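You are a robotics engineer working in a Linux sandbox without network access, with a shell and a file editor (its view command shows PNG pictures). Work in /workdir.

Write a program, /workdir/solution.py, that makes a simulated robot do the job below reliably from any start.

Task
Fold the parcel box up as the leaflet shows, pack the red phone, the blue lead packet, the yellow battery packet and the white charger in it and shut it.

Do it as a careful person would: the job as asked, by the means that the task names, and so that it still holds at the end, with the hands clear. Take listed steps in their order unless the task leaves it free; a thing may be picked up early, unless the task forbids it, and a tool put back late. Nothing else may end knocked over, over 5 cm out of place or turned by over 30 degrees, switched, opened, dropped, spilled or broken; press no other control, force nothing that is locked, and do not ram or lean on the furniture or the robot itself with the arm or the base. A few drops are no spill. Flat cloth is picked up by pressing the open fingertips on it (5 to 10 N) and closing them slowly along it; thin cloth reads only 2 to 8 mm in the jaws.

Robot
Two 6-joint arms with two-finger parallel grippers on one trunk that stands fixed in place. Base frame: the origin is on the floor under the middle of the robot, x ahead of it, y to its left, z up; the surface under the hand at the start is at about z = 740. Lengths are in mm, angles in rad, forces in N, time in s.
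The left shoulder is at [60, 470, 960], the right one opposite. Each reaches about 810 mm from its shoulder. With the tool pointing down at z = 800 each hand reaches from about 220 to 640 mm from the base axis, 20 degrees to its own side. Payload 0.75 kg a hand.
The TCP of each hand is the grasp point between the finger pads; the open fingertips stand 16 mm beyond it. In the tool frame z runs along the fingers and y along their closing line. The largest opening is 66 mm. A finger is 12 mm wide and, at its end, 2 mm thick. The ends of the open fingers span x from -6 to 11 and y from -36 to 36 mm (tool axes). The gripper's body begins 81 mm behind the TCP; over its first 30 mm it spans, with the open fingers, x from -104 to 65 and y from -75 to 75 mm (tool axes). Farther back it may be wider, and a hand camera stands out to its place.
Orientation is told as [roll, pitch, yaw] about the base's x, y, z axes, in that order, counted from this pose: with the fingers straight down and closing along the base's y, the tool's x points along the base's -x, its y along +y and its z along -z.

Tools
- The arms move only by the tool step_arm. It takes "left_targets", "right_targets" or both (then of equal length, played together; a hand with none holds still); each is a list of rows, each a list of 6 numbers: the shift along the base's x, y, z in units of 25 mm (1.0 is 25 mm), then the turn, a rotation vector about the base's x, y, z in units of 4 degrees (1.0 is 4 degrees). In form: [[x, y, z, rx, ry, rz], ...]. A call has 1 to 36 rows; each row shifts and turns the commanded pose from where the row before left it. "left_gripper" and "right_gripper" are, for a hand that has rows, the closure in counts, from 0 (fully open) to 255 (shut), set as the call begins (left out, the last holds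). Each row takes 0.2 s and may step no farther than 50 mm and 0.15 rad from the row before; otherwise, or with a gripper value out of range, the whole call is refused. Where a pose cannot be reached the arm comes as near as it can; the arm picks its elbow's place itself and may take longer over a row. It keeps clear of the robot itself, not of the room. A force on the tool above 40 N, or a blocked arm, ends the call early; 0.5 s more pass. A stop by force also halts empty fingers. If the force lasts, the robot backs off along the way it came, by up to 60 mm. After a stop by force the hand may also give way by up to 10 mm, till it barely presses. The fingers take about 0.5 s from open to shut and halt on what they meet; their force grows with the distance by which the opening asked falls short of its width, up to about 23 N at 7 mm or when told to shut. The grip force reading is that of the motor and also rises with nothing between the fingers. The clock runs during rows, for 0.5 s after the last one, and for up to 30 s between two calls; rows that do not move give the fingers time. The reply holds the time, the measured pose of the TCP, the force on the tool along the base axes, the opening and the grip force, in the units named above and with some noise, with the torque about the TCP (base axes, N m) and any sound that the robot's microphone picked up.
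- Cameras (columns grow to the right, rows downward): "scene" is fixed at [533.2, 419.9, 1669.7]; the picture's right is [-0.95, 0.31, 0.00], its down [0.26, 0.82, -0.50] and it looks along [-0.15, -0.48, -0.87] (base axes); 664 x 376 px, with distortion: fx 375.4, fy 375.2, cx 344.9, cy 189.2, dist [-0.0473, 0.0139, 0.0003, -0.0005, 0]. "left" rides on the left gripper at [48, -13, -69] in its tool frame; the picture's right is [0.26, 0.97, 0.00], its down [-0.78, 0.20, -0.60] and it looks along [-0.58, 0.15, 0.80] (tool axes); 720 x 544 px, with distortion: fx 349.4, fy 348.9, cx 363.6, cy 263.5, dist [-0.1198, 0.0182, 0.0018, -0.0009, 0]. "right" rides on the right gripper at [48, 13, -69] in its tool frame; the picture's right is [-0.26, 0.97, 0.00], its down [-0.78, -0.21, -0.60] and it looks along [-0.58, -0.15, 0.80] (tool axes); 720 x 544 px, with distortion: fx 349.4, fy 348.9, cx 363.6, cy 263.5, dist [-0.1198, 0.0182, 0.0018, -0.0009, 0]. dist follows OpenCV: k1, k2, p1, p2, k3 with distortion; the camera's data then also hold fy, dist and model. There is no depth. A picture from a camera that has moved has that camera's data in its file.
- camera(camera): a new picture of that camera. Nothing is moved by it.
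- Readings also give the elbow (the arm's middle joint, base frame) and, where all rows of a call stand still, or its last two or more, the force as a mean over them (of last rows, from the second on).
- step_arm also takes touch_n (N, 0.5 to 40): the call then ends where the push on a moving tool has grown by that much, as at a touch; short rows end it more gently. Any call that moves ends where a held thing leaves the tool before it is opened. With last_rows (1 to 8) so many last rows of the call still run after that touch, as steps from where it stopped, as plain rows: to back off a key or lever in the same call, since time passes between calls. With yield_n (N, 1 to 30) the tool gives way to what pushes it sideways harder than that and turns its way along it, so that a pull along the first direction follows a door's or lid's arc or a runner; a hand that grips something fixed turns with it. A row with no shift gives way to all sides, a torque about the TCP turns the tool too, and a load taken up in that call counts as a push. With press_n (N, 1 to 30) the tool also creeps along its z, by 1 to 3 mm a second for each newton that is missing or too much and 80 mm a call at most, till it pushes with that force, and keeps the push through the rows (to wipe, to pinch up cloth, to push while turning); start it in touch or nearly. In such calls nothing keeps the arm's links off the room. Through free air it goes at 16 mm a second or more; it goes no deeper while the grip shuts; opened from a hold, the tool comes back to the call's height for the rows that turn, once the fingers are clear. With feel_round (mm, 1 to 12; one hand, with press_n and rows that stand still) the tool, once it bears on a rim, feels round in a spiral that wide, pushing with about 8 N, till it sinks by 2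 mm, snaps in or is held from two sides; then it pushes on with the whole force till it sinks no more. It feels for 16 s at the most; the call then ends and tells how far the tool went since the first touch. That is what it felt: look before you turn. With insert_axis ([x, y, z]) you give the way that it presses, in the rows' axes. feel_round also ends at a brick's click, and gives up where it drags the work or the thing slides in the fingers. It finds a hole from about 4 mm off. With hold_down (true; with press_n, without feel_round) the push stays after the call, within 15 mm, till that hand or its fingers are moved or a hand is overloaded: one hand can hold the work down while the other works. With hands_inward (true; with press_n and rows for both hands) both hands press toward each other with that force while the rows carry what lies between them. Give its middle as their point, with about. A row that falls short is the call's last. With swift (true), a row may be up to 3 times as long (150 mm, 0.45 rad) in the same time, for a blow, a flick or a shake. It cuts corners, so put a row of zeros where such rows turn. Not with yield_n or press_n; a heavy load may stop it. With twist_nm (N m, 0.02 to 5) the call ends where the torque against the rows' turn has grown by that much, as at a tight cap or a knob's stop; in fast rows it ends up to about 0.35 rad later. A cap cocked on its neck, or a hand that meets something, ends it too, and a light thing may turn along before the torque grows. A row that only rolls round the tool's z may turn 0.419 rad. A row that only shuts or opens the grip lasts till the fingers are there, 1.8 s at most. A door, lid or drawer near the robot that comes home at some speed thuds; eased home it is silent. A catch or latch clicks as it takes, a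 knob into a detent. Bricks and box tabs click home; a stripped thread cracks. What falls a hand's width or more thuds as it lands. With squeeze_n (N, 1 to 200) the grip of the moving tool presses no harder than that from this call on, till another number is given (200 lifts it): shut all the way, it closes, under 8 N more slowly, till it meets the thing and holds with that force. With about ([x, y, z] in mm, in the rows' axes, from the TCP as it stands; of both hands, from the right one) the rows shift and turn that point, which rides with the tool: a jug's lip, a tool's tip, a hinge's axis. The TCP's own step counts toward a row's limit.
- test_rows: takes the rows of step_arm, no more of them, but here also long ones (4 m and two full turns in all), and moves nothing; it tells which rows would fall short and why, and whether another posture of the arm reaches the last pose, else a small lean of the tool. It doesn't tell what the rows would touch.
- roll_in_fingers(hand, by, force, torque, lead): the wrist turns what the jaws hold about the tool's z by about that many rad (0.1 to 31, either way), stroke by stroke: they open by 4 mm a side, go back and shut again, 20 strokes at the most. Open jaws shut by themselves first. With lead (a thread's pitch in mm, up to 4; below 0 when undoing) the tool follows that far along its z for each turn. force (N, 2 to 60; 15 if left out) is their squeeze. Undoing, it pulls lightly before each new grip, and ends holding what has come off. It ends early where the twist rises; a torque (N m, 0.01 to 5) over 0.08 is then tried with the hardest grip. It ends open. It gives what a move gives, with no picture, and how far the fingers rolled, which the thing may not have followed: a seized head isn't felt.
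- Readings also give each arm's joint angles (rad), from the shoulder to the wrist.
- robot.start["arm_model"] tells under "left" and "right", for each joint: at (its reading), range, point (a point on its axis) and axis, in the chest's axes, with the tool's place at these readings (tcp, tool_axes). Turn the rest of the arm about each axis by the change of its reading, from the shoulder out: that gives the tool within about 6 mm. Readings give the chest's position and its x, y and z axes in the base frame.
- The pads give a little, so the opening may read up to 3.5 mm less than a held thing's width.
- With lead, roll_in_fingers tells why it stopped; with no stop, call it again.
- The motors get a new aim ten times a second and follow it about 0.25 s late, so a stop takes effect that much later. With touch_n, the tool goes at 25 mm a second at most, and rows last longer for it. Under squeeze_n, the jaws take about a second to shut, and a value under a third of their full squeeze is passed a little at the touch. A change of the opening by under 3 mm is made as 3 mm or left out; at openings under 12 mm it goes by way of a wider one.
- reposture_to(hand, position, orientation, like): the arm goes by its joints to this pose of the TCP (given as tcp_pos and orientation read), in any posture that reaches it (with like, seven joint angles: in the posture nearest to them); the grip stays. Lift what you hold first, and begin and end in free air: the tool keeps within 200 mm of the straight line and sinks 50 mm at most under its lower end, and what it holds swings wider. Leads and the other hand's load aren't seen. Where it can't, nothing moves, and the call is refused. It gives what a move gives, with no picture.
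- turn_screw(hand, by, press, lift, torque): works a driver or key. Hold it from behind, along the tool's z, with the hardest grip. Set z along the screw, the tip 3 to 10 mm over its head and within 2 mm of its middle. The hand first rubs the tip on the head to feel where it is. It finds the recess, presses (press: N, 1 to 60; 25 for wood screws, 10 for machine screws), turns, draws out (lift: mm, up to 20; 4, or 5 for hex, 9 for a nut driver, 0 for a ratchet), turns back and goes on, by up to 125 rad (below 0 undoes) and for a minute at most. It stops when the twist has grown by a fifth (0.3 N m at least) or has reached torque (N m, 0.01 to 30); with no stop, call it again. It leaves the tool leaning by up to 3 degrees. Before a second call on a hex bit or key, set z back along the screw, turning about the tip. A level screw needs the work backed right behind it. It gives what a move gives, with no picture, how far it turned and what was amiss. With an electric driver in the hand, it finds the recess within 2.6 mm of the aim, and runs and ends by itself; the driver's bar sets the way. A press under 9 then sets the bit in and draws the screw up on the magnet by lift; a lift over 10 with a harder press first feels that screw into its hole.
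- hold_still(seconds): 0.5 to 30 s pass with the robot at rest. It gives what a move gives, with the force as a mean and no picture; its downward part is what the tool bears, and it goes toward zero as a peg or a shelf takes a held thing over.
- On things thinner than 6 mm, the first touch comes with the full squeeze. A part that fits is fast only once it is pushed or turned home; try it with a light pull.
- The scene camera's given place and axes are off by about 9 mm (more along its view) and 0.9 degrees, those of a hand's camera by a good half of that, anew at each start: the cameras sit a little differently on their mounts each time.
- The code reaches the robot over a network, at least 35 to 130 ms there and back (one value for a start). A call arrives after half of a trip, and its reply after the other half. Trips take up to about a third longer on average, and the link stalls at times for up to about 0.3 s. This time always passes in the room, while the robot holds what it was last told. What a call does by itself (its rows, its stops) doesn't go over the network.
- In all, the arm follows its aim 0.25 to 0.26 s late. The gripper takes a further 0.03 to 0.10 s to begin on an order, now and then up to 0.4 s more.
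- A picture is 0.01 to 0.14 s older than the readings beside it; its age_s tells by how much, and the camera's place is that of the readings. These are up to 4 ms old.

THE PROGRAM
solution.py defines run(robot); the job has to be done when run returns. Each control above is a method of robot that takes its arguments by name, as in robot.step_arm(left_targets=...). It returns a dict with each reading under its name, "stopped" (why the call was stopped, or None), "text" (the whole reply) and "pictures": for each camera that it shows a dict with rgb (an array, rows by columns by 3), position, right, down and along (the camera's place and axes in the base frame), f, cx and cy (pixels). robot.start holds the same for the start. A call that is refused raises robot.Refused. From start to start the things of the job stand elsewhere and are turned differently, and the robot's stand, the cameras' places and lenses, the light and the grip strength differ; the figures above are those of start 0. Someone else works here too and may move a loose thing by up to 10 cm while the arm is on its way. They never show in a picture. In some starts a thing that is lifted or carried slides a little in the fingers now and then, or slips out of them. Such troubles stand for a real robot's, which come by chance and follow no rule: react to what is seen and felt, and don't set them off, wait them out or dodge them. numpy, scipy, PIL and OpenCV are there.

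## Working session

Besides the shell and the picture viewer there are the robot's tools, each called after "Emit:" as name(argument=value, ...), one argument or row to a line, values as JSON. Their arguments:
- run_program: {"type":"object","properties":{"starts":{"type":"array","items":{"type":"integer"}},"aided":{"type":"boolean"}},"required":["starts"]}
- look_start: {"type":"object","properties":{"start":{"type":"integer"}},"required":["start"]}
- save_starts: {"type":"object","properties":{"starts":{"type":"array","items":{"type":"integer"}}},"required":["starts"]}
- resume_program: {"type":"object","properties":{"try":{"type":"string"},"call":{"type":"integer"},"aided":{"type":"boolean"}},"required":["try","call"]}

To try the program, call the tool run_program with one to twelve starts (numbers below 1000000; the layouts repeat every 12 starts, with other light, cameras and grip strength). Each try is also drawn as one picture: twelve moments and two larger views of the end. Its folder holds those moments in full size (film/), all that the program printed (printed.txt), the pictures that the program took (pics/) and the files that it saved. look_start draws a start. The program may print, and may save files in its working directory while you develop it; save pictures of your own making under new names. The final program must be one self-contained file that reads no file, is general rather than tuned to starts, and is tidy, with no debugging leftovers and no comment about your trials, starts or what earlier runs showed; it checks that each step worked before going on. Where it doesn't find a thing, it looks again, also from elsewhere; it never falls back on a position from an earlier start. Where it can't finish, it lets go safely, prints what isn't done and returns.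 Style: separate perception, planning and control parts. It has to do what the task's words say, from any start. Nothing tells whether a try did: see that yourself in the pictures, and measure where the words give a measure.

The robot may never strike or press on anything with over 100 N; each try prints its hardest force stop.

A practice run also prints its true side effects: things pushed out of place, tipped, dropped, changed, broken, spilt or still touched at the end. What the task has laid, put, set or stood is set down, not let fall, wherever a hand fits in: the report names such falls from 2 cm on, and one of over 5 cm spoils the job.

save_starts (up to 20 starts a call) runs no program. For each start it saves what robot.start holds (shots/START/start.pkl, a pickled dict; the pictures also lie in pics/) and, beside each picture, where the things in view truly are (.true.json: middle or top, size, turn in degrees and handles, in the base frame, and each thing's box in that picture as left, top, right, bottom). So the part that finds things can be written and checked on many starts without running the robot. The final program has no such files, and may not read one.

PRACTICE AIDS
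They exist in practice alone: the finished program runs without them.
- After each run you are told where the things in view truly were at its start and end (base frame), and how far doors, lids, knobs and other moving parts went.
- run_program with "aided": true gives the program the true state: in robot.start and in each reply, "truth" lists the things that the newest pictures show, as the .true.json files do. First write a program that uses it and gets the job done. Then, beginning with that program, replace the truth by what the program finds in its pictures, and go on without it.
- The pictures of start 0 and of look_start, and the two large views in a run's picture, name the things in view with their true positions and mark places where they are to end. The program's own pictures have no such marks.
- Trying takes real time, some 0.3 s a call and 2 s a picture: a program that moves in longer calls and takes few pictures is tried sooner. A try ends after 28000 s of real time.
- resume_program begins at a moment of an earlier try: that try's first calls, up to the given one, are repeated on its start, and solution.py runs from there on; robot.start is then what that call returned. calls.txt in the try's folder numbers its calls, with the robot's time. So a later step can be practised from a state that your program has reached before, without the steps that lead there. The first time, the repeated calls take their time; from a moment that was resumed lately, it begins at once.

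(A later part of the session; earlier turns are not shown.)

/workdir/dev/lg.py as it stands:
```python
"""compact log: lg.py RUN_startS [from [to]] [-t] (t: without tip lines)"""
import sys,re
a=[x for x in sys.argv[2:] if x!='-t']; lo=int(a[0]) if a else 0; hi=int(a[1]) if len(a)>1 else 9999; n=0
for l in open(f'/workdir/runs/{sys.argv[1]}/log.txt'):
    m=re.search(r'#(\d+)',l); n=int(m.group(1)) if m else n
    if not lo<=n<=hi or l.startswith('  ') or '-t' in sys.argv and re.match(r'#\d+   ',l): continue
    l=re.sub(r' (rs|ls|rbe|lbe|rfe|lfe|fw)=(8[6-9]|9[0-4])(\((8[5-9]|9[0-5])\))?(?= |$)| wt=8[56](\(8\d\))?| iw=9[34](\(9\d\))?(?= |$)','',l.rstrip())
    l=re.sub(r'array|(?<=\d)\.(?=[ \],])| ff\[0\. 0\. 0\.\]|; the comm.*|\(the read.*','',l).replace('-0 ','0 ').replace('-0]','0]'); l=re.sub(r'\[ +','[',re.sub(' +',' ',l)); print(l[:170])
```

Emit:
run_program(
  starts=[0,1,2,3,4,5,6,7,8,9,10,11],
  aided=true,
)

```text
start 0: the program ran to its end; ended at 174 s after 69 calls; force stops 0; side effects: none; picture: runs/058_start0/film.png
truly, at the start (base frame, mm): parcel box middle [303.0, -151.0, 741.0], turned 115.0 degrees; red phone middle [639.0, 120.0, 748.0], turned 115.0 degrees; parcel box inside top [302.0, -152.0, 743.0], turned 115.0 degrees; blue lead packet middle [553.0, 205.0, 750.0], turned 30.0 degrees; yellow battery packet middle [612.0, -126.0, 748.0], turned -28.0 degrees; white charger middle [531.0, 45.0, 752.0], turned -153.0 degrees; parcel box front wall middle [402.0, -105.0, 741.0], turned to -0.0 degrees (shut 90.0, open 0.0); parcel box right front ear middle [346.0, 11.0, 741.0], turned to -0.0 degrees (shut 90.0, open 0.0); parcel box left side middle [358.0, -268.0, 741.0], turned to 0.0 degrees (shut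 90.0, open 0.0); parcel box back wall middle [204.0, -198.0, 741.0], turned to -0.0 degrees (shut 90.0, open 0.0); parcel box wall top middle [430.0, -92.0, 741.0], turned to -0.0 degrees (shut 90.0, open 0.0); parcel box right side middle [249.0, -35.0, 741.0], turned to 0.0 degrees (shut 90.0, open 0.0); parcel box left front ear middle [455.0, -223.0, 741.0], turned to -0.0 degrees (shut 90.0, open 0.0); parcel box inner wall middle [458.0, -79.0, 741.0], turned to -0.0 degrees (shut 90.0, open 0.0); parcel box left back ear middle [261.0, -314.0, 741.0], turned to 0.0 degrees (shut 90.0, open 0.0); parcel box right back ear middle [151.0, -80.0, 741.0], turned to 0.0 degrees (shut 90.0, open 0.0)
truly, at the end (base frame, mm): parcel box middle [303.0, -151.0, 741.0], turned 115.0 degrees; red phone middle [624.0, 113.0, 748.0], turned 96.0 degrees; parcel box inside top [302.0, -152.0, 743.0], turned 115.0 degrees; blue lead packet middle [553.0, 205.0, 750.0], turned 30.0 degrees; yellow battery packet middle [612.0, -126.0, 748.0], turned -28.0 degrees; white charger middle [531.0, 45.0, 752.0], turned -153.0 degrees; parcel box left back ear middle [261.0, -314.0, 741.0], turned to 0.0 degrees (shut 90.0, open 0.0); parcel box left side middle [358.0, -268.0, 741.0], turned to 0.0 degrees (shut 90.0, open 0.0); parcel box left lid wing middle [157.0, -350.0, 741.0], turned to 0.0 degrees (shut 90.0, open 0.0); box leaflet middle [605.0, -436.0, 873.0], turned -131.0 degrees
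truly, parts that move: parcel box front wall turns from 90 (shut) to 0 (open) degrees: -0 at the start, -0 to -0 on the way, -0 at the end; parcel box right front ear turns from 90 (shut) to 0 (open) degrees: -0 at the start, -0 to -0 on the way, -0 at the end; parcel box left side turns from 90 (shut) to 0 (open) degrees: 0 at the start, 0 to 0 on the way, 0 at the end; parcel box back wall turns from 90 (shut) to 0 (open) degrees: -0 at the start, -0 to -0 on the way, -0 at the end; parcel box wall top turns from 90 (shut) to 0 (open) degrees: -0 at the start, -0 to -0 on the way, -0 at the end; parcel box right side turns from 90 (shut) to 0 (open) degrees: 0 at the start, 0 to 0 on the way, 0 at the end; parcel box left front ear turns from 90 (shut) to 0 (open) degrees: -0 at the start, -0 to -0 on the way, -0 at the end; parcel box inner wall turns from 90 (shut) to 0 (open) degrees: -0 at the start, -0 to -0 on the way, -0 at the end
Trying again: the red phone is no longer where it was.
Trying again: the red phone is no longer where it was.
Trying again: the red phone is no longer where it was.
Trying again: no hand can take the red phone.
FAILED in 1 Trouble('could not fold up the right side')

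start 1: the program ran to its end; ended at 541 s after 221 calls; force stops 0; side effects: none; picture: runs/058_start1/film.png
truly, at the start (base frame, mm): parcel box middle [444.0, -53.0, 741.0], turned -171.0 degrees; red phone middle [352.0, 239.0, 748.0], turned -94.0 degrees; parcel box inside top [444.0, -55.0, 743.0], turned -171.0 degrees; blue lead packet middle [389.0, 374.0, 750.0], turned 129.0 degrees; yellow battery packet middle [508.0, 243.0, 748.0], turned 152.0 degrees; white charger middle [536.0, 360.0, 752.0], turned 126.0 degrees; parcel box right side middle [316.0, -74.0, 741.0], turned to 0.0 degrees (shut 90.0, open 0.0); parcel box right front ear middle [299.0, 32.0, 741.0], turned to -0.0 degrees (shut 90.0, open 0.0); parcel box right back ear middle [334.0, -181.0, 741.0], turned to 0.0 degrees (shut 90.0, open 0.0); parcel box front wall middle [426.0, 54.0, 741.0], turned to -0.0 degrees (shut 90.0, open 0.0); parcel box back wall middle [462.0, -161.0, 741.0], turned to -0.0 degrees (shut 90.0, open 0.0); parcel box wall top middle [421.0, 85.0, 741.0], turned to -0.0 degrees (shut 90.0, open 0.0); parcel box inner wall middle [416.0, 115.0, 741.0], turned to -0.0 degrees (shut 90.0, open 0.0); parcel box left side middle [571.0, -32.0, 741.0], turned to 0.0 degrees (shut 90.0, open 0.0); parcel box right lid wing middle [362.0, -286.0, 741.0], turned to 0.0 degrees (shut 90.0, open 0.0); parcel box lid middle [479.0, -264.0, 741.0], turned to 0.0 degrees (shut 90.0, open 0.0)
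truly, at the end (base frame, mm): parcel box middle [442.0, -41.0, 741.0], turned 178.0 degrees; red phone middle [352.0, 239.0, 748.0], turned -94.0 degrees; parcel box inside top [442.0, -43.0, 743.0], turned 178.0 degrees; blue lead packet middle [389.0, 374.0, 750.0], turned 129.0 degrees; yellow battery packet middle [508.0, 243.0, 748.0], turned 152.0 degrees; white charger middle [536.0, 360.0, 752.0], turned 126.0 degrees; parcel box inner wall middle [445.0, 78.0, 815.0], turned to 38.0 degrees (shut 90.0, open 0.0); parcel box wall top middle [445.0, 79.0, 786.0], turned to 10.2 degrees (shut 90.0, open 0.0); parcel box front wall middle [445.0, 59.0, 762.0], turned to 48.2 degrees (shut 90.0, open 0.0); parcel box right front ear middle [371.0, 39.0, 770.0], turned to 90.9 degrees (shut 90.0, open 0.0); parcel box left front ear middle [516.0, 35.0, 769.0], turned to 90.0 degrees (shut 90.0, open 0.0); parcel box right side middle [340.0, -38.0, 769.0], turned to 88.4 degrees (shut 90.0, open 0.0); parcel box left side middle [543.0, -44.0, 769.0], turned to 90.7 degrees (shut 90.0, open 0.0); parcel box right back ear middle [367.0, -117.0, 770.0], turned to 90.4 degrees (shut 90.0, open 0.0); parcel box left back ear middle [512.0, -122.0, 769.0], turned to 88.3 degrees (shut 90.0, open 0.0); parcel box back wall middle [439.0, -150.0, 742.0], turned to 0.0 degrees (shut 90.0, open 0.0)
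truly, parts that move: parcel box right side turns from 90 (shut) to 0 (open) degrees: 0 at the start, 0 to 150.2 on the way, 88.4 at the end; parcel box right front ear turns from 90 (shut) to 0 (open) degrees: -0 at the start, -19.8 to 156.7 on the way, 90.9 at the end; parcel box right back ear turns from 90 (shut) to 0 (open) degrees: 0 at the start, -41.5 to 156.5 on the way, 90.4 at the end; parcel box front wall turns from 90 (shut) to 0 (open) degrees: -0 at the start, -0.2 to 88.8 on the way, 48.2 at the end; parcel box back wall turns from 90 (shut) to 0 (open) degrees: -0 at the start, -0.7 to 0.7 on the way, 0 at the end; parcel box wall top turns from 90 (shut) to 0 (open) degrees: -0 at the start, -0.2 to 25.3 on the way, 10.2 at the end; parcel box inner wall turns from 90 (shut) to 0 (open) degrees: -0 at the start, -5.7 to 154.6 on the way, 38 at the end; parcel box left side turns from 90 (shut) to 0 (open) degrees: 0 at the start, 0 to 158.1 on the way, 90.7 at the end
Trying again: the right arm is held up.
FAILED in 9 Stopped('the right arm is held up')
let go Stopped('the right arm is held up')

start 2: the program ran to its end; ended at 1287 s after 533 calls; force stops 1, the hardest at 40 N; side effects: none; picture: runs/058_start2/film.png
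truly, at the start (base frame, mm): parcel box middle [350.0, -34.0, 741.0], turned 162.0 degrees; red phone middle [313.0, 240.0, 748.0], turned -107.0 degrees; parcel box inside top [350.0, -36.0, 743.0], turned 162.0 degrees; blue lead packet middle [403.0, 370.0, 750.0], turned -160.0 degrees; yellow battery packet middle [568.0, 298.0, 748.0], turned 94.0 degrees; white charger middle [436.0, 222.0, 752.0], turned -42.0 degrees; parcel box right side middle [227.0, 5.0, 741.0], turned to -0.0 degrees (shut 90.0, open 0.0); parcel box right front ear middle [259.0, 107.0, 741.0], turned to -0.0 degrees (shut 90.0, open 0.0); parcel box front wall middle [383.0, 70.0, 741.0], turned to -0.0 degrees (shut 90.0, open 0.0); parcel box wall top middle [392.0, 99.0, 741.0], turned to -0.0 degrees (shut 90.0, open 0.0); parcel box right back ear middle [195.0, -98.0, 741.0], turned to 0.0 degrees (shut 90.0, open 0.0); parcel box back wall middle [317.0, -138.0, 741.0], turned to -0.0 degrees (shut 90.0, open 0.0); parcel box inner wall middle [401.0, 128.0, 741.0], turned to -0.0 degrees (shut 90.0, open 0.0); parcel box left side middle [473.0, -73.0, 741.0], turned to 0.0 degrees (shut 90.0, open 0.0); parcel box left front ear middle [505.0, 29.0, 741.0], turned to -0.0 degrees (shut 90.0, open 0.0); parcel box left back ear middle [441.0, -176.0, 741.0], turned to 0.0 degrees (shut 90.0, open 0.0)
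truly, at the end (base frame, mm): parcel box middle [380.0, 83.0, 741.0], turned -179.0 degrees; parcel box inside top [380.0, 81.0, 743.0], turned -179.0 degrees; parcel box wall top middle [379.0, 162.0, 797.0], turned to 82.9 degrees (shut 90.0, open 0.0); parcel box front wall middle [379.0, 165.0, 769.0], turned to 89.5 degrees (shut 90.0, open 0.0); parcel box inner wall middle [379.0, 158.0, 770.0], turned to 96.3 degrees (shut 90.0, open 0.0)
truly, parts that move: parcel box right side turns from 90 (shut) to 0 (open) degrees: -0 at the start, -0 to 150.7 on the way, 89.7 at the end; parcel box right front ear turns from 90 (shut) to 0 (open) degrees: -0 at the start, -43.5 to 157.5 on the way, 89.6 at the end; parcel box front wall turns from 90 (shut) to 0 (open) degrees: -0 at the start, -0.2 to 90.6 on the way, 89.5 at the end; parcel box wall top turns from 90 (shut) to 0 (open) degrees: -0 at the start, -0.1 to 83.8 on the way, 82.9 at the end; parcel box right back ear turns from 90 (shut) to 0 (open) degrees: 0 at the start, -43.5 to 156.7 on the way, 90.1 at the end; parcel box back wall turns from 90 (shut) to 0 (open) degrees: -0 at the start, -1.2 to 90.5 on the way, 87.9 at the end; parcel box inner wall turns from 90 (shut) to 0 (open) degrees: -0 at the start, -6.2 to 154.5 on the way, 96.3 at the end; parcel box left side turns from 90 (shut) to 0 (open) degrees: 0 at the start, 0 to 158.9 on the way, 89.7 at the end
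Trying again: stopped in row 11 (left hand): the force on the tool passed its limit at 40 N (the readings are from after the stop).
Trying again: the fingers missed the yellow battery packet.
Trying again: the yellow battery packet is no longer where it was.
DONE

start 3: the program ran to its end; ended at 584 s after 252 calls; force stops 0; side effects: none; picture: runs/058_start3/film.png
truly, at the start (base frame, mm): parcel box middle [401.0, -126.0, 741.0], turned -155.0 degrees; red phone middle [287.0, 128.0, 748.0], turned -112.0 degrees; parcel box inside top [402.0, -128.0, 743.0], turned -155.0 degrees; blue lead packet middle [357.0, 233.0, 750.0], turned -67.0 degrees; yellow battery packet middle [460.0, 168.0, 748.0], turned -28.0 degrees; white charger middle [515.0, 287.0, 752.0], turned -12.0 degrees; parcel box right front ear middle [239.0, -84.0, 741.0], turned to -0.0 degrees (shut 90.0, open 0.0); parcel box front wall middle [354.0, -27.0, 741.0], turned to -0.0 degrees (shut 90.0, open 0.0); parcel box wall top middle [341.0, 1.0, 741.0], turned to -0.0 degrees (shut 90.0, open 0.0); parcel box inner wall middle [328.0, 28.0, 741.0], turned to -0.0 degrees (shut 90.0, open 0.0); parcel box right side middle [284.0, -181.0, 741.0], turned to 0.0 degrees (shut 90.0, open 0.0); parcel box left front ear middle [472.0, 26.0, 741.0], turned to -0.0 degrees (shut 90.0, open 0.0); parcel box right back ear middle [330.0, -278.0, 741.0], turned to 0.0 degrees (shut 90.0, open 0.0); parcel box left side middle [518.0, -71.0, 741.0], turned to 0.0 degrees (shut 90.0, open 0.0); parcel box back wall middle [448.0, -225.0, 741.0], turned to -0.0 degrees (shut 90.0, open 0.0); parcel box left back ear middle [564.0, -168.0, 741.0], turned to 0.0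 degrees (shut 90.0, open 0.0)
truly, at the end (base frame, mm): parcel box middle [419.0, -31.0, 741.0], turned 157.0 degrees; parcel box inside top [419.0, -33.0, 743.0], turned 157.0 degrees; blue lead packet middle [357.0, 233.0, 750.0], turned -67.0 degrees; yellow battery packet middle [604.0, 377.0, 748.0], turned -31.0 degrees; white charger middle [515.0, 287.0, 752.0], turned -12.0 degrees; parcel box lid flap middle [298.0, -319.0, 742.0], turned to 0.3 degrees (shut 90.0, open 0.0)
truly, parts that move: parcel box right front ear turns from 90 (shut) to 0 (open) degrees: -0 at the start, -44.3 to 155.4 on the way, 89.5 at the end; parcel box front wall turns from 90 (shut) to 0 (open) degrees: -0 at the start, -0.2 to 89.5 on the way, 49.3 at the end; parcel box wall top turns from 90 (shut) to 0 (open) degrees: -0 at the start, -0.3 to 25.3 on the way, 8.5 at the end; parcel box inner wall turns from 90 (shut) to 0 (open) degrees: -0 at the start, -3.9 to 154.6 on the way, 32.5 at the end; parcel box right side turns from 90 (shut) to 0 (open) degrees: 0 at the start, 0 to 150.7 on the way, 59.4 at the end; parcel box left front ear turns from 90 (shut) to 0 (open) degrees: -0 at the start, -68.9 to 155.3 on the way, 89.1 at the end; parcel box right back ear turns from 90 (shut) to 0 (open) degrees: 0 at the start, -44.2 to 156.3 on the way, 89.8 at the end; parcel box left side turns from 90 (shut) to 0 (open) degrees: 0 at the start, 0 to 158.3 on the way, 89.7 at the end
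Trying again: the right arm is held up.
FAILED in 9 Stopped('the right arm is held up')

start 4: the program ran to its end; ended at 1312 s after 563 calls; force stops 3, the hardest at 40 N; side effects: none; picture: runs/058_start4/film.png
truly, at the start (base frame, mm): parcel box middle [411.0, -31.0, 741.0], turned 153.0 degrees; red phone middle [316.0, 262.0, 748.0], turned -175.0 degrees; parcel box inside top [410.0, -33.0, 743.0], turned 153.0 degrees; blue lead packet middle [455.0, 350.0, 750.0], turned -151.0 degrees; yellow battery packet middle [593.0, 163.0, 748.0], turned -94.0 degrees; white charger middle [544.0, 335.0, 752.0], turned 88.0 degrees; parcel box right back ear middle [247.0, -69.0, 741.0], turned to 0.0 degrees (shut 90.0, open 0.0); parcel box right side middle [296.0, 27.0, 741.0], turned to 0.0 degrees (shut 90.0, open 0.0); parcel box back wall middle [362.0, -128.0, 741.0], turned to -0.0 degrees (shut 90.0, open 0.0); parcel box right lid wing middle [208.0, -171.0, 741.0], turned to 0.0 degrees (shut 90.0, open 0.0); parcel box right front ear middle [345.0, 123.0, 741.0], turned to -0.0 degrees (shut 90.0, open 0.0); parcel box lid middle [315.0, -221.0, 741.0], turned to -0.0 degrees (shut 90.0, open 0.0); parcel box front wall middle [460.0, 66.0, 741.0], turned to -0.0 degrees (shut 90.0, open 0.0); parcel box wall top middle [474.0, 94.0, 741.0], turned to -0.0 degrees (shut 90.0, open 0.0); parcel box left back ear middle [477.0, -185.0, 741.0], turned to 0.0 degrees (shut 90.0, open 0.0); parcel box left side middle [526.0, -89.0, 741.0], turned to 0.0 degrees (shut 90.0, open 0.0)
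truly, at the end (base frame, mm): parcel box middle [428.0, 76.0, 741.0], turned 166.0 degrees; parcel box inside top [427.0, 74.0, 743.0], turned 166.0 degrees; parcel box wall top middle [447.0, 152.0, 797.0], turned to 84.1 degrees (shut 90.0, open 0.0)
truly, parts that move: parcel box right back ear turns from 90 (shut) to 0 (open) degrees: 0 at the start, -52 to 156.6 on the way, 89.8 at the end; parcel box right side turns from 90 (shut) to 0 (open) degrees: 0 at the start, 0 to 153 on the way, 88.9 at the end; parcel box back wall turns from 90 (shut) to 0 (open) degrees: -0 at the start, -1 to 90.5 on the way, 87.9 at the end; parcel box right lid wing turns from 90 (shut) to 0 (open) degrees: 0 at the start, 0 to 172 on the way, 101.1 at the end; parcel box right front ear turns from 90 (shut) to 0 (open) degrees: -0 at the start, -52.1 to 155.7 on the way, 89.6 at the end; parcel box lid turns from 90 (shut) to 0 (open) degrees: -0 at the start, -0.5 to 94.5 on the way, 94.5 at the end; parcel box front wall turns from 90 (shut) to 0 (open) degrees: -0 at the start, -0.2 to 94.8 on the way, 89.5 at the end; parcel box wall top turns from 90 (shut) to 0 (open) degrees: -0 at the start, -0.5 to 84.9 on the way, 84.1 at the end
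Trying again: stopped in row 11 (left hand): the force on the tool passed its limit at 40 N (the readings are from after the stop).
Trying again: stopped in row 10 (right hand): the force on the tool passed its limit at 40 N (the readings are from after the stop).
Trying again: stopped in row 3 (left hand): the force on the tool passed its limit at 40 N (the readings are from after the stop).
Trying again: the left arm is held up.
Trying again: the fingers missed the yellow battery packet.
Trying again: the yellow battery packet has been moved.
DONE

start 5: the program ran to its end; ended at 1165 s after 483 calls; force stops 1, the hardest at 40 N; side effects: none; picture: runs/058_start5/film.png
truly, at the start (base frame, mm): parcel box middle [348.0, -112.0, 741.0], turned -169.0 degrees; red phone middle [316.0, 163.0, 748.0], turned -101.0 degrees; parcel box inside top [348.0, -114.0, 743.0], turned -169.0 degrees; blue lead packet middle [278.0, 288.0, 750.0], turned 45.0 degrees; yellow battery packet middle [455.0, 115.0, 748.0], turned 37.0 degrees; white charger middle [397.0, 389.0, 752.0], turned -83.0 degrees; parcel box right side middle [221.0, -137.0, 741.0], turned to 0.0 degrees (shut 90.0, open 0.0); parcel box front wall middle [327.0, -5.0, 741.0], turned to -0.0 degrees (shut 90.0, open 0.0); parcel box right front ear middle [201.0, -31.0, 741.0], turned to -0.0 degrees (shut 90.0, open 0.0); parcel box wall top middle [321.0, 25.0, 741.0], turned to -0.0 degrees (shut 90.0, open 0.0); parcel box inner wall middle [316.0, 55.0, 741.0], turned to -0.0 degrees (shut 90.0, open 0.0); parcel box right back ear middle [241.0, -242.0, 741.0], turned to 0.0 degrees (shut 90.0, open 0.0); parcel box back wall middle [368.0, -220.0, 741.0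], turned to -0.0 degrees (shut 90.0, open 0.0); parcel box left side middle [475.0, -88.0, 741.0], turned to 0.0 degrees (shut 90.0, open 0.0); parcel box left front ear middle [454.0, 18.0, 741.0], turned to -0.0 degrees (shut 90.0, open 0.0); parcel box left back ear middle [495.0, -194.0, 741.0], turned to 0.0 degrees (shut 90.0, open 0.0)
truly, at the end (base frame, mm): parcel box inside top [388.0, 35.0, 743.0], turned 177.0 degrees
truly, parts that move: parcel box right side turns from 90 (shut) to 0 (open) degrees: 0 at the start, 0 to 154.4 on the way, 90.3 at the end; parcel box front wall turns from 90 (shut) to 0 (open) degrees: -0 at the start, -0.2 to 90.6 on the way, 89.6 at the end; parcel box right front ear turns from 90 (shut) to 0 (open) degrees: -0 at the start, -56.7 to 155.5 on the way, 89.6 at the end; parcel box wall top turns from 90 (shut) to 0 (open) degrees: -0 at the start, -0.1 to 82.2 on the way, 80.9 at the end; parcel box inner wall turns from 90 (shut) to 0 (open) degrees: -0 at the start, -3.5 to 154.6 on the way, 98.2 at the end; parcel box right back ear turns from 90 (shut) to 0 (open) degrees: 0 at the start, -56.7 to 156 on the way, 89.5 at the end; parcel box back wall turns from 90 (shut) to 0 (open) degrees: -0 at the start, -1.1 to 90.5 on the way, 87.9 at the end; parcel box left side turns from 90 (shut) to 0 (open) degrees: 0 at the start, 0 to 159.1 on the way, 89.7 at the end
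Trying again: stopped in row 4 (right hand): the force on the tool passed its limit at 40 N (the readings are from after the stop).
DONE

start 6: the program ran to its end; ended at 1308 s after 546 calls; force stops 2, the hardest at 40 N; side effects: none; picture: runs/058_start6/film.png
truly, at the start (base frame, mm): parcel box middle [346.0, -171.0, 741.0], turned -177.0 degrees; red phone middle [323.0, 135.0, 748.0], turned -68.0 degrees; parcel box inside top [346.0, -172.0, 743.0], turned -177.0 degrees; blue lead packet middle [306.0, 265.0, 750.0], turned 157.0 degrees; yellow battery packet middle [513.0, 137.0, 748.0], turned -102.0 degrees; white charger middle [434.0, 358.0, 752.0], turned -176.0 degrees; parcel box front wall middle [341.0, -61.0, 741.0], turned to -0.0 degrees (shut 90.0, open 0.0); parcel box wall top middle [339.0, -31.0, 741.0], turned to -0.0 degrees (shut 90.0, open 0.0); parcel box right front ear middle [212.0, -69.0, 741.0], turned to -0.0 degrees (shut 90.0, open 0.0); parcel box inner wall middle [338.0, 0.0, 741.0], turned to -0.0 degrees (shut 90.0, open 0.0); parcel box right side middle [217.0, -177.0, 741.0], turned to 0.0 degrees (shut 90.0, open 0.0); parcel box left front ear middle [470.0, -57.0, 741.0], turned to -0.0 degrees (shut 90.0, open 0.0); parcel box left side middle [475.0, -164.0, 741.0], turned to 0.0 degrees (shut 90.0, open 0.0); parcel box back wall middle [351.0, -280.0, 741.0], turned to -0.0 degrees (shut 90.0, open 0.0); parcel box right back ear middle [222.0, -284.0, 741.0], turned to 0.0 degrees (shut 90.0, open 0.0); parcel box left back ear middle [480.0, -272.0, 741.0], turned to 0.0 degrees (shut 90.0, open 0.0)
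truly, at the end (base frame, mm): parcel box middle [390.0, 59.0, 741.0], turned 176.0 degrees; parcel box inside top [390.0, 57.0, 743.0], turned 176.0 degrees; parcel box wall top middle [395.0, 137.0, 797.0], turned to 81.4 degrees (shut 90.0, open 0.0)
truly, parts that move: parcel box front wall turns from 90 (shut) to 0 (open) degrees: -0 at the start, -0.2 to 90.5 on the way, 89.5 at the end; parcel box wall top turns from 90 (shut) to 0 (open) degrees: -0 at the start, -0 to 82.5 on the way, 81.4 at the end; parcel box right front ear turns from 90 (shut) to 0 (open) degrees: -0 at the start, -40.6 to 158.2 on the way, 89.6 at the end; parcel box inner wall turns from 90 (shut) to 0 (open) degrees: -0 at the start, -5.5 to 154.6 on the way, 97.8 at the end; parcel box right side turns from 90 (shut) to 0 (open) degrees: 0 at the start, 0 to 150 on the way, 89.7 at the end; parcel box left front ear turns from 90 (shut) to 0 (open) degrees: -0 at the start, -69.7 to 157 on the way, 89.6 at the end; parcel box left side turns from 90 (shut) to 0 (open) degrees: 0 at the start, 0 to 158.6 on the way, 89.7 at the end; parcel box back wall turns from 90 (shut) to 0 (open) degrees: -0 at the start, -0.7 to 90.5 on the way, 88 at the end
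Trying again: the fingers missed the yellow battery packet.
Trying again: the yellow battery packet has been moved.
Trying again: stopped in row 9 (left hand): the force on the tool passed its limit at 40 N (the readings are from after the stop).
Trying again: stopped in row 4 (right hand): the force on the tool passed its limit at 40 N (the readings are from after the stop).
DONE

start 7: the program ran to its end; ended at 1095 s after 455 calls; force stops 0; side effects: none; picture: runs/058_start7/film.png
truly, at the start (base frame, mm): parcel box middle [374.0, -13.0, 741.0], turned -173.0 degrees; red phone middle [289.0, 369.0, 748.0], turned -99.0 degrees; parcel box inside top [375.0, -14.0, 743.0], turned -173.0 degrees; blue lead packet middle [414.0, 263.0, 750.0], turned 144.0 degrees; yellow battery packet middle [570.0, 366.0, 748.0], turned 21.0 degrees; white charger middle [302.0, 276.0, 752.0], turned 53.0 degrees; parcel box right side middle [246.0, -28.0, 741.0], turned to 0.0 degrees (shut 90.0, open 0.0); parcel box right front ear middle [233.0, 79.0, 741.0], turned to -0.0 degrees (shut 90.0, open 0.0); parcel box front wall middle [361.0, 96.0, 741.0], turned to -0.0 degrees (shut 90.0, open 0.0); parcel box wall top middle [358.0, 127.0, 741.0], turned to -0.0 degrees (shut 90.0, open 0.0); parcel box right back ear middle [259.0, -135.0, 741.0], turned to 0.0 degrees (shut 90.0, open 0.0); parcel box inner wall middle [354.0, 157.0, 741.0], turned to -0.0 degrees (shut 90.0, open 0.0); parcel box back wall middle [387.0, -121.0, 741.0], turned to -0.0 degrees (shut 90.0, open 0.0); parcel box left side middle [503.0, 3.0, 741.0], turned to 0.0 degrees (shut 90.0, open 0.0); parcel box left front ear middle [490.0, 110.0, 741.0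], turned to -0.0 degrees (shut 90.0, open 0.0); parcel box right lid wing middle [283.0, -242.0, 741.0], turned to 0.0 degrees (shut 90.0, open 0.0)
truly, at the end (base frame, mm): parcel box middle [406.0, 62.0, 741.0], turned 177.0 degrees; parcel box inside top [406.0, 60.0, 743.0], turned 177.0 degrees; parcel box wall top middle [410.0, 140.0, 797.0], turned to 81.1 degrees (shut 90.0, open 0.0)
truly, parts that move: parcel box right side turns from 90 (shut) to 0 (open) degrees: 0 at the start, 0 to 152.4 on the way, 90 at the end; parcel box right front ear turns from 90 (shut) to 0 (open) degrees: -0 at the start, -50 to 155.5 on the way, 89.6 at the end; parcel box front wall turns from 90 (shut) to 0 (open) degrees: -0 at the start, -0.2 to 90.6 on the way, 89.6 at the end; parcel box wall top turns from 90 (shut) to 0 (open) degrees: -0 at the start, -0 to 82 on the way, 81.1 at the end; parcel box right back ear turns from 90 (shut) to 0 (open) degrees: 0 at the start, -50 to 156.5 on the way, 90 at the end; parcel box inner wall turns from 90 (shut) to 0 (open) degrees: -0 at the start, -6.1 to 154.6 on the way, 98.1 at the end; parcel box back wall turns from 90 (shut) to 0 (open) degrees: -0 at the start, -1.3 to 90.5 on the way, 87.9 at the end; parcel box left side turns from 90 (shut) to 0 (open) degrees: 0 at the start, 0 to 158.3 on the way, 89.7 at the end
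Trying again: the fingers missed the yellow battery packet.
Trying again: the yellow battery packet has been moved.
DONE

start 8: the program ran to its end; ended at 866 s after 375 calls; force stops 0; side effects: none; picture: runs/058_start8/film.png
truly, at the start (base frame, mm): parcel box middle [379.0, -165.0, 741.0], turned 166.0 degrees; red phone middle [420.0, 102.0, 748.0], turned -102.0 degrees; parcel box inside top [379.0, -167.0, 743.0], turned 166.0 degrees; blue lead packet middle [426.0, 278.0, 750.0], turned 21.0 degrees; yellow battery packet middle [565.0, 122.0, 748.0], turned -43.0 degrees; white charger middle [275.0, 238.0, 752.0], turned -142.0 degrees; parcel box right front ear middle [279.0, -30.0, 741.0], turned to -0.0 degrees (shut 90.0, open 0.0); parcel box right side middle [254.0, -135.0, 741.0], turned to 0.0 degrees (shut 90.0, open 0.0); parcel box front wall middle [405.0, -59.0, 741.0], turned to -0.0 degrees (shut 90.0, open 0.0); parcel box wall top middle [412.0, -29.0, 741.0], turned to -0.0 degrees (shut 90.0, open 0.0); parcel box inner wall middle [419.0, 1.0, 741.0], turned to -0.0 degrees (shut 90.0, open 0.0); parcel box right back ear middle [229.0, -239.0, 741.0], turned to 0.0 degrees (shut 90.0, open 0.0); parcel box back wall middle [354.0, -271.0, 741.0], turned to -0.0 degrees (shut 90.0, open 0.0); parcel box left front ear middle [530.0, -91.0, 741.0], turned to -0.0 degrees (shut 90.0, open 0.0); parcel box left side middle [505.0, -195.0, 741.0], turned to 0.0 degrees (shut 90.0, open 0.0); parcel box right lid wing middle [214.0, -348.0, 741.0], turned to 0.0 degrees (shut 90.0, open 0.0)
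truly, at the end (base frame, mm): parcel box middle [427.0, 25.0, 741.0], turned -174.0 degrees; red phone middle [597.0, 361.0, 748.0], turned -121.0 degrees; parcel box inside top [427.0, 24.0, 743.0], turned -174.0 degrees; blue lead packet middle [296.0, 421.0, 750.0], turned 0.0 degrees; yellow battery packet middle [437.0, 400.0, 748.0], turned -90.0 degrees; white charger middle [655.0, 221.0, 752.0], turned 90.0 degrees; parcel box inner wall middle [415.0, 142.0, 811.0], turned to 54.4 degrees (shut 90.0, open 0.0); parcel box lid flap middle [459.0, -286.0, 742.0], turned to 0.4 degrees (shut 90.0, open 0.0); parcel box right lid wing middle [332.0, -202.0, 742.0], turned to 0.7 degrees (shut 90.0, open 0.0); parcel box wall top middle [414.0, 148.0, 782.0], turned to 8.9 degrees (shut 90.0, open 0.0)
truly, parts that move: parcel box right front ear turns from 90 (shut) to 0 (open) degrees: -0 at the start, -46.5 to 155.8 on the way, 89.3 at the end; parcel box right side turns from 90 (shut) to 0 (open) degrees: 0 at the start, 0 to 151.5 on the way, 79.1 at the end; parcel box front wall turns from 90 (shut) to 0 (open) degrees: -0 at the start, -0.3 to 84.5 on the way, 43.9 at the end; parcel box wall top turns from 90 (shut) to 0 (open) degrees: -0 at the start, -0.1 to 25.3 on the way, 8.9 at the end; parcel box inner wall turns from 90 (shut) to 0 (open) degrees: -0 at the start, -3.1 to 154.6 on the way, 54.4 at the end; parcel box right back ear turns from 90 (shut) to 0 (open) degrees: 0 at the start, -46.5 to 156.1 on the way, 86.3 at the end; parcel box back wall turns from 90 (shut) to 0 (open) degrees: -0 at the start, -1.7 to 0.4 on the way, 0.1 at the end; parcel box left front ear turns from 90 (shut) to 0 (open) degrees: -0 at the start, -67.7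 to 156.2 on the way, 89.3 at the end
Trying again: stopped in row 5 (left hand): the held thing left the tool.
Trying again: the wall top can't be made out.
FAILED in 9 Trouble("the wall top can't be made out")

start 9: the program ran to its end; ended at 517 s after 215 calls; force stops 0; side effects: none; picture: runs/058_start9/film.png
truly, at the start (base frame, mm): parcel box middle [432.0, -58.0, 741.0], turned 178.0 degrees; red phone middle [352.0, 243.0, 748.0], turned -120.0 degrees; parcel box inside top [432.0, -60.0, 743.0], turned 178.0 degrees; blue lead packet middle [475.0, 364.0, 750.0], turned 57.0 degrees; yellow battery packet middle [589.0, 261.0, 748.0], turned 152.0 degrees; white charger middle [463.0, 276.0, 752.0], turned 46.0 degrees; parcel box right side middle [303.0, -53.0, 741.0], turned to 0.0 degrees (shut 90.0, open 0.0); parcel box right front ear middle [307.0, 55.0, 741.0], turned to -0.0 degrees (shut 90.0, open 0.0); parcel box right back ear middle [298.0, -160.0, 741.0], turned to 0.0 degrees (shut 90.0, open 0.0); parcel box front wall middle [436.0, 51.0, 741.0], turned to -0.0 degrees (shut 90.0, open 0.0); parcel box wall top middle [437.0, 82.0, 741.0], turned to -0.0 degrees (shut 90.0, open 0.0); parcel box inner wall middle [438.0, 112.0, 741.0], turned to -0.0 degrees (shut 90.0, open 0.0); parcel box back wall middle [427.0, -167.0, 741.0], turned to -0.0 degrees (shut 90.0, open 0.0); parcel box right lid wing middle [305.0, -270.0, 741.0], turned to 0.0 degrees (shut 90.0, open 0.0); parcel box left side middle [561.0, -63.0, 741.0], turned to 0.0 degrees (shut 90.0, open 0.0); parcel box left front ear middle [565.0, 44.0, 741.0], turned to -0.0 degrees (shut 90.0, open 0.0)
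truly, at the end (base frame, mm): parcel box middle [399.0, -32.0, 742.0], turned 179.0 degrees; red phone middle [352.0, 243.0, 748.0], turned -120.0 degrees; parcel box inside top [399.0, -34.0, 743.0], turned 179.0 degrees; blue lead packet middle [475.0, 364.0, 750.0], turned 57.0 degrees; yellow battery packet middle [589.0, 261.0, 748.0], turned 152.0 degrees; white charger middle [463.0, 276.0, 752.0], turned 46.0 degrees; parcel box lid flap middle [396.0, -345.0, 742.0], turned to 0.4 degrees (shut 90.0, open 0.0); parcel box right lid wing middle [279.0, -248.0, 742.0], turned to 0.2 degrees (shut 90.0, open 0.0)
truly, parts that move: parcel box right side turns from 90 (shut) to 0 (open) degrees: 0 at the start, 0 to 151.6 on the way, 89.7 at the end; parcel box right front ear turns from 90 (shut) to 0 (open) degrees: -0 at the start, -47 to 155.6 on the way, 89.1 at the end; parcel box right back ear turns from 90 (shut) to 0 (open) degrees: 0 at the start, -46.9 to 155.7 on the way, 89.3 at the end; parcel box front wall turns from 90 (shut) to 0 (open) degrees: -0 at the start, -0.2 to 90.5 on the way, 51.4 at the end; parcel box wall top turns from 90 (shut) to 0 (open) degrees: -0 at the start, -0 to 25.3 on the way, 10.3 at the end; parcel box inner wall turns from 90 (shut) to 0 (open) degrees: -0 at the start, -4.7 to 154.6 on the way, 71.8 at the end; parcel box back wall turns from 90 (shut) to 0 (open) degrees: -0 at the start, -3.1 to 0.7 on the way, -0 at the end; parcel box right lid wing turns from 90 (shut) to 0 (open) degrees: 0 at the start, 0 to 0.2 on the way, 0.2 at the end
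Trying again: the right arm is held up.
FAILED in 9 Stopped('the right arm is held up')

start 10: the program ran to its end; ended at 1117 s after 477 calls; force stops 0; side effects: none; picture: runs/058_start10/film.png
truly, at the start (base frame, mm): parcel box middle [449.0, -155.0, 741.0], turned -150.0 degrees; red phone middle [376.0, 125.0, 748.0], turned -96.0 degrees; parcel box inside top [450.0, -157.0, 743.0], turned -150.0 degrees; blue lead packet middle [428.0, 242.0, 750.0], turned -59.0 degrees; yellow battery packet middle [541.0, 215.0, 748.0], turned 153.0 degrees; white charger middle [325.0, 251.0, 752.0], turned -58.0 degrees; parcel box front wall middle [394.0, -61.0, 741.0], turned to -0.0 degrees (shut 90.0, open 0.0); parcel box wall top middle [379.0, -34.0, 741.0], turned to -0.0 degrees (shut 90.0, open 0.0); parcel box inner wall middle [364.0, -8.0, 741.0], turned to -0.0 degrees (shut 90.0, open 0.0); parcel box right front ear middle [283.0, -126.0, 741.0], turned to -0.0 degrees (shut 90.0, open 0.0); parcel box right side middle [337.0, -220.0, 741.0], turned to 0.0 degrees (shut 90.0, open 0.0); parcel box left front ear middle [507.0, 2.0, 741.0], turned to -0.0 degrees (shut 90.0, open 0.0); parcel box left side middle [561.0, -91.0, 741.0], turned to 0.0 degrees (shut 90.0, open 0.0); parcel box back wall middle [503.0, -250.0, 741.0], turned to -0.0 degrees (shut 90.0, open 0.0); parcel box right back ear middle [391.0, -313.0, 741.0], turned to 0.0 degrees (shut 90.0, open 0.0); parcel box left back ear middle [614.0, -184.0, 741.0], turned to 0.0 degrees (shut 90.0, open 0.0)
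truly, at the end (base frame, mm): parcel box middle [392.0, 63.0, 741.0], turned -173.0 degrees; parcel box inside top [393.0, 62.0, 743.0], turned -173.0 degrees; parcel box wall top middle [383.0, 141.0, 797.0], turned to 80.8 degrees (shut 90.0, open 0.0)
truly, parts that move: parcel box front wall turns from 90 (shut) to 0 (open) degrees: -0 at the start, -0.3 to 90.7 on the way, 89.6 at the end; parcel box wall top turns from 90 (shut) to 0 (open) degrees: -0 at the start, -0.1 to 81.9 on the way, 80.8 at the end; parcel box inner wall turns from 90 (shut) to 0 (open) degrees: -0 at the start, -4.8 to 154.6 on the way, 98.3 at the end; parcel box right front ear turns from 90 (shut) to 0 (open) degrees: -0 at the start, -46.1 to 156.7 on the way, 89.6 at the end; parcel box right side turns from 90 (shut) to 0 (open) degrees: 0 at the start, 0 to 151.4 on the way, 89.3 at the end; parcel box left front ear turns from 90 (shut) to 0 (open) degrees: -0 at the start, -67.2 to 156.3 on the way, 89.6 at the end; parcel box left side turns from 90 (shut) to 0 (open) degrees: 0 at the start, 0 to 158.1 on the way, 89.7 at the end; parcel box back wall turns from 90 (shut) to 0 (open) degrees: -0 at the start, -1.3 to 90.5 on the way, 87.9 at the end
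Trying again: the fingers missed the red phone.
Trying again: the red phone has been moved.
DONE

start 11: the program ran to its end; ended at 705 s after 297 calls; force stops 2, the hardest at 40 N; side effects: none; picture: runs/058_start11/film.png
truly, at the start (base frame, mm): parcel box middle [431.0, -116.0, 741.0], turned 178.0 degrees; red phone middle [404.0, 221.0, 748.0], turned 88.0 degrees; parcel box inside top [430.0, -118.0, 743.0], turned 178.0 degrees; blue lead packet middle [607.0, 268.0, 750.0], turned 153.0 degrees; yellow battery packet middle [577.0, 161.0, 748.0], turned 170.0 degrees; white charger middle [546.0, 387.0, 752.0], turned -101.0 degrees; parcel box right side middle [301.0, -111.0, 741.0], turned to 0.0 degrees (shut 90.0, open 0.0); parcel box right front ear middle [305.0, -4.0, 741.0], turned to -0.0 degrees (shut 90.0, open 0.0); parcel box right back ear middle [298.0, -219.0, 741.0], turned to 0.0 degrees (shut 90.0, open 0.0); parcel box front wall middle [434.0, -7.0, 741.0], turned to -0.0 degrees (shut 90.0, open 0.0); parcel box wall top middle [436.0, 24.0, 741.0], turned to -0.0 degrees (shut 90.0, open 0.0); parcel box inner wall middle [437.0, 54.0, 741.0], turned to -0.0 degrees (shut 90.0, open 0.0); parcel box back wall middle [427.0, -225.0, 741.0], turned to -0.0 degrees (shut 90.0, open 0.0); parcel box right lid wing middle [305.0, -328.0, 741.0], turned to 0.0 degrees (shut 90.0, open 0.0); parcel box left side middle [560.0, -121.0, 741.0], turned to 0.0 degrees (shut 90.0, open 0.0); parcel box left front ear middle [563.0, -13.0, 741.0], turned to -0.0 degrees (shut 90.0, open 0.0)
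truly, at the end (base frame, mm): parcel box middle [424.0, -25.0, 741.0], turned 178.0 degrees; red phone middle [404.0, 262.0, 748.0], turned 89.0 degrees; parcel box inside top [424.0, -27.0, 743.0], turned 178.0 degrees; blue lead packet middle [607.0, 268.0, 750.0], turned 153.0 degrees; yellow battery packet middle [420.0, 378.0, 748.0], turned 180.0 degrees; white charger middle [546.0, 387.0, 752.0], turned -101.0 degrees; parcel box lid flap middle [412.0, -338.0, 742.0], turned to 0.2 degrees (shut 90.0, open 0.0); parcel box right lid wing middle [298.0, -237.0, 742.0], turned to 0.3 degrees (shut 90.0, open 0.0); parcel box lid middle [416.0, -238.0, 742.0], turned to -0.2 degrees (shut 90.0, open 0.0)
truly, parts that move: parcel box right side turns from 90 (shut) to 0 (open) degrees: 0 at the start, 0 to 149.5 on the way, 76 at the end; parcel box right front ear turns from 90 (shut) to 0 (open) degrees: -0 at the start, -38.8 to 155.1 on the way, 89.1 at the end; parcel box right back ear turns from 90 (shut) to 0 (open) degrees: 0 at the start, -38.7 to 155.5 on the way, 88 at the end; parcel box front wall turns from 90 (shut) to 0 (open) degrees: -0 at the start, -0.2 to 94.4 on the way, 52.3 at the end; parcel box wall top turns from 90 (shut) to 0 (open) degrees: -0 at the start, -0 to 25.3 on the way, 9.9 at the end; parcel box inner wall turns from 90 (shut) to 0 (open) degrees: -0 at the start, -3.9 to 154.6 on the way, 40.6 at the end; parcel box back wall turns from 90 (shut) to 0 (open) degrees: -0 at the start, -1 to 1.5 on the way, 0.1 at the end; parcel box right lid wing turns from 90 (shut) to 0 (open) degrees: 0 at the start, 0 to 0.3 on the way, 0.3 at the end
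Trying again: stopped in row 2 (right hand): the force on the tool passed its limit at 40 N (the readings are from after the stop).
Trying again: stopped in row 3 (left hand): the force on the tool passed its limit at 40 N (the readings are from after the stop).
Trying again: the left arm is held up.
Trying again: the left arm is held up.
FAILED in 9 Trouble('could not lock the front wall')
```

```bash
cd /workdir
sed -n '/^def crease_inner_wall/,/^    if wall < 80 or inner/p' src/c_moves.py; for s in 1 9; do n=$(grep '== 9' runs/058_start$s/log.txt | grep -o '#[0-9]*' | tr -d '#'); echo "--- $s"; python dev/lg.py 058_start$s $((n-2)) | head -40; done
```

```text
def crease_inner_wall(angles, hold, flip):
    """Folds the inner wall flat onto the front wall, which breaks both creases of the wall's top."""
    side = OTHER[hold.side]
    yield hold
    yield from pinch_up(angles, "inner wall", Plane(side, (0, TOP_Y), -90, flip), TOP_Y - INNER_EDGE, 1, 29)
    plane = Plane(side, (0, INNER_Y), -90, flip)
    yield from sweep_over(plane, INNER_Y - INNER_EDGE, angles["wall top"] + angles["inner wall"], 85, 38)

    def at(angle, force=0):
        return plane.aim(along(34, angle) + (0, 2), -5, 11, (0, -force))

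    yield Move(side, [at(85)], 22, wait=0.4)
    yield Move(side, [*map(at, range(105, 166, 15)), at(177, 4), at(177, 16)], pace=10, wait=5)
    yield Move(side, [*map(at, (170, 150, 120, 100)), plane.aim((-6, 100), -5, 11)], pace=14, free=True)
    yield Expect({"wall top": (11, 11, 11), "inner wall": (30, 89, 120)})
    yield Look(side, ["inner wall"])


def strip_point(wall, top, inner, radius, behind=0.0):
    """A point of the inner wall, seen from the front crease; the angles are counted from the table."""
    return along(FRONT_Y - TOP_Y, wall) + along(TOP_Y - INNER_Y, top) + along(radius, inner, behind)


def raise_front_wall(angles, hold, flip):
    """Takes the upright inner wall by its faces and pulls the front wall up by it."""
    side = OTHER[hold.side]
    plane = Plane(side, (0, FRONT_Y), -90, flip)

    def at(wall, inner=90, force=0, rise=0):
        return plane.aim(strip_point(wall, wall + 8, inner, 35) + (0, rise), inner - 90, 0, along(force, wall + 90))

    yield hold
    wall, inner = angles["front wall"], angles["front wall"] + angles["wall top"] + angles["inner wall"]
    yield Approach(side, raised(at(wall, (inner + 90) / 2), 60), OPEN)
    yield Move(side, [at(wall, (inner + 90) / 2)], free=True)
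    yield Move(side, [at(wall)], SHUT, wait=1.2)
    pulls = [(5, 90, 4), (15, 90, 7), (30, 90, 5), (45, 90, 4), (60, 90, 3), (75, 88, 3), (85, 86, 3)]
    yield Move(side, [at(*pull) for pull in pulls if pull[0] > wall], pace=6, wait=3)
    yield Move(side, [at(60), at(50)], pace=10)
    yield Move(side, [at(50), at(50), plane.aim((15, 85), 0, 0), plane.aim((15, 135), -5, 0)], OPEN, pace=15, free=True)
    yield Expect({"front wall": (0, 46, 76), "inner wall": (0, 32, 110)})
    yield Look(side, ["front wall", "inner wall"])


def lock_front_wall(angles, hold, flip, sx, press_flip):
    """Rolls the inner wall over the ears, pinches the double wall, and presses its tabs home with the other hand."""
    side, helper = OTHER[hold.side], hold.side
    plane = Plane(side, (0, FRONT_Y), -90, flip)

    def on_inner_wall(wall, inner, gap=0):
        return plane.aim(along(56, wall) + along(40, inner, gap), -18, -OPEN / 2 - 2)

    def on_top(height, force=0, behind=0):
        top = Plane(helper, (sx * 88, FRONT_Y + 4.5 + behind), 90 + 90 * sx, press_flip)
        return top.aim((0, 60 + height), 26, 0, (0, -force))

    wall, inner = angles["front wall"], angles["front wall"] + angles["wall top"] + angles["inner wall"]
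    if wall < 80 or inner < 220:
--- 1
#187 l [6 -119 81] e[3 1 -4] F[-10 13 -4] w2 g26
#188 l [3 -97 136] e[0 -1 -1] F[-8 8 -2] w66 g0
#189 look l ok d[-5 2 1] fw=45 wt=9 iw=29
== 9 lock the front wall #189 t679
#190 r [0 59 81] e[0 0 -2] F[-7 -5 -4] w12 g0
#192 look r ok d[-5 3 1] fw=45 wt=9 iw=29
#193 r [1 72 14] e[1 2 -1] F[6 5 3] w12 g0
#194 r [0 70 7] e[0 0 0] F[-3 -2 22] ff[0 0 -19] w12 g0
#194 hold [('right', 'base', 0, 76, -90, 33, 0)] [432 -24 180]
#196 look l ok d[-3 2 0] fw=45 wt=9 iw=29
#197 l [-3 -180 67] e[0 -1 0] F[-3 2 3] w66 g0
#198 l [-4 -77 45] e[-1 0 2] F[6 -7 4] w66 g0
#199 ! stopped in row 4 (left hand): the held thing left the tool
#200 ! stopped in row 1 (left hand): the held thing left the tool
#201 l [0 -65 41] e[3 2 -5] F[-10 7 -2] ff[0 5 -3] w55 g2
#202 l [0 -61 41] e[3 1 -4] F[8 -14 4] ff[0 5 -3] w45 g4
#203 ! stopped in row 2 (left hand): the held thing left the tool
#204 l [-1 -63 30] e[2 1 -6] F[0 -5 4] ff[0 5 -3] w41 g2
#205 ! stopped in row 3 (left hand): the held thing left the tool
#206 l [-2 -66 25] e[1 0 -5] F[2 -8 -2] ff[0 5 -3] w36 g2
#207 ! stopped in row 4 (left hand): the held thing left the tool
#208 l [-1 -69 21] e[2 0 -5] F[4 -10 0] ff[0 5 -3] w28 g3
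#209 l [-1 -73 19] e[2 1 -3] F[9 -15 6] ff[0 5 -3] w21 g13
#210 l [-1 -78 25] e[2 0 3] F[5 -8 14] ff[0 2 0] w9 g24
#211 l [-1 -79 25] e[2 -2 2] F[13 -15 18] ff[0 0 -8] w7 g21
#212 r [3 119 79] e[1 1 -4] F[-7 -5 -4] w12 g0
#214 look r ok d[-5 10 1] fw=83(90) wt=2(58) iw=22(121)
#216 TROUBLE the right arm is held up
#217 l [1 -79 109] e[0 -2 -4] F[2 -1 -5] w66 g0
FAILED Traceback (most recent call last):
prog.Stopped: the right arm is held up

During handling of the above exception, another exception occurred:

Traceback (most recent call last):
prog.Stopped: the right arm is held up

== end #219 t773
--- 9
#176 l [6 -118 81] e[3 2 -3] F[-7 11 -3] w2 g28
#177 l [3 -96 136] e[0 1 0] F[-9 10 -2] w66 g0
#178 look l ok d[5 2 0] fw=45 wt=9 iw=30
== 9 lock the front wall #178 t631
#179 r [1 60 81] e[0 0 -1] F[-5 -5 -4] w12 g0
#181 look r ok d[5 1 0] fw=44 wt=9 iw=30
#182 r [1 71 14] e[1 2 -1] F[4 3 3] w12 g0
#183 r [-2 69 8] e[-2 0 1] F[-6 -4 22] ff[0 0 -19] w12 g0
#183 hold [('right', 'base', 0, 76, -90, 33, 0)] [405 -27 179]
#185 look l ok d[4 1 0] fw=44 wt=9 iw=30
#186 l [-3 -180 68] e[0 0 1] F[-2 2 3] w66 g0
#187 l [-4 -77 45] e[-1 0 2] F[6 -7 5] w66 g0
#188 l [-1 -63 47] e[2 4 0] F[8 -11 4] ff[0 5 -3] w55 g3
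#189 l [-2 -66 45] e[1 -4 -1] F[12 -21 10] ff[0 5 -3] w51 g25
#190 l [-2 -66 37] e[1 -3 1] F[2 -10 14] ff[0 5 -3] w48 g26
#191 l [-3 -65 36] e[0 1 6] F[11 -20 13] ff[0 5 -3] w48 g26
#192 l [-3 -64 33] e[0 5 8] F[10 -14 11] ff[0 5 -3] w47 g24
#193 l [-3 -65 31] e[0 9 9] F[6 -10 10] ff[0 5 -3] w46 g28
#194 l [-2 -65 30] e[1 13 9] F[4 -1 3] ff[0 2 0] w46 g26
#195 l [-2 -66 30] e[1 11 7] F[0 7 10] ff[0 0 -8] w46 g26
#196 r [1 118 82] e[1 -1 -1] F[-6 -4 -4] w12 g0
#198 look r ok d[4 -1 1] fw=82(90) wt=6(58) iw=120
#199 r [89 -79 66] e[1 2 -3] F[3 11 1] w0 g22
#200 r [89 -79 55] e[1 1 -4] F[2 8 20] ff[0 0 -22] w0 g22
#201 l [-1 -72 22] e[2 5 -1] F[-2 6 2] ff[0 0 -8] w42 g11
#202 l [-2 -75 19] e[1 2 -4] F[-5 7 1] ff[0 0 -8] w42 g6
#203 l [-2 -75 19] e[1 1 -5] F[-1 4 0] ff[0 0 -8] w41 g5
#204 l [-1 -79 18] e[2 -2 -5] F[0 3 2] ff[0 0 -8] w41 g2
#205 l [-1 -79 17] e[2 -2 -6] F[0 1 2] ff[0 0 -8] w40 g10
#206 l [-1 -79 17] e[2 -2 -6] F[6 -6 1] ff[0 0 -8] w40 g4
#207 l [-1 -80 16] e[3 -3 -7] F[-2 3 2] ff[0 0 -8] w37 g25
#209 TROUBLE the right arm is held up
#210 l [-4 -78 113] e[-1 -1 0] F[1 -1 -5] w66 g0
FAILED Traceback (most recent call last):
prog.Stopped: the right arm is held up

During handling of the above exception, another exception occurred:

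Traceback (most recent call last):
prog.Stopped: the right arm is held up
```

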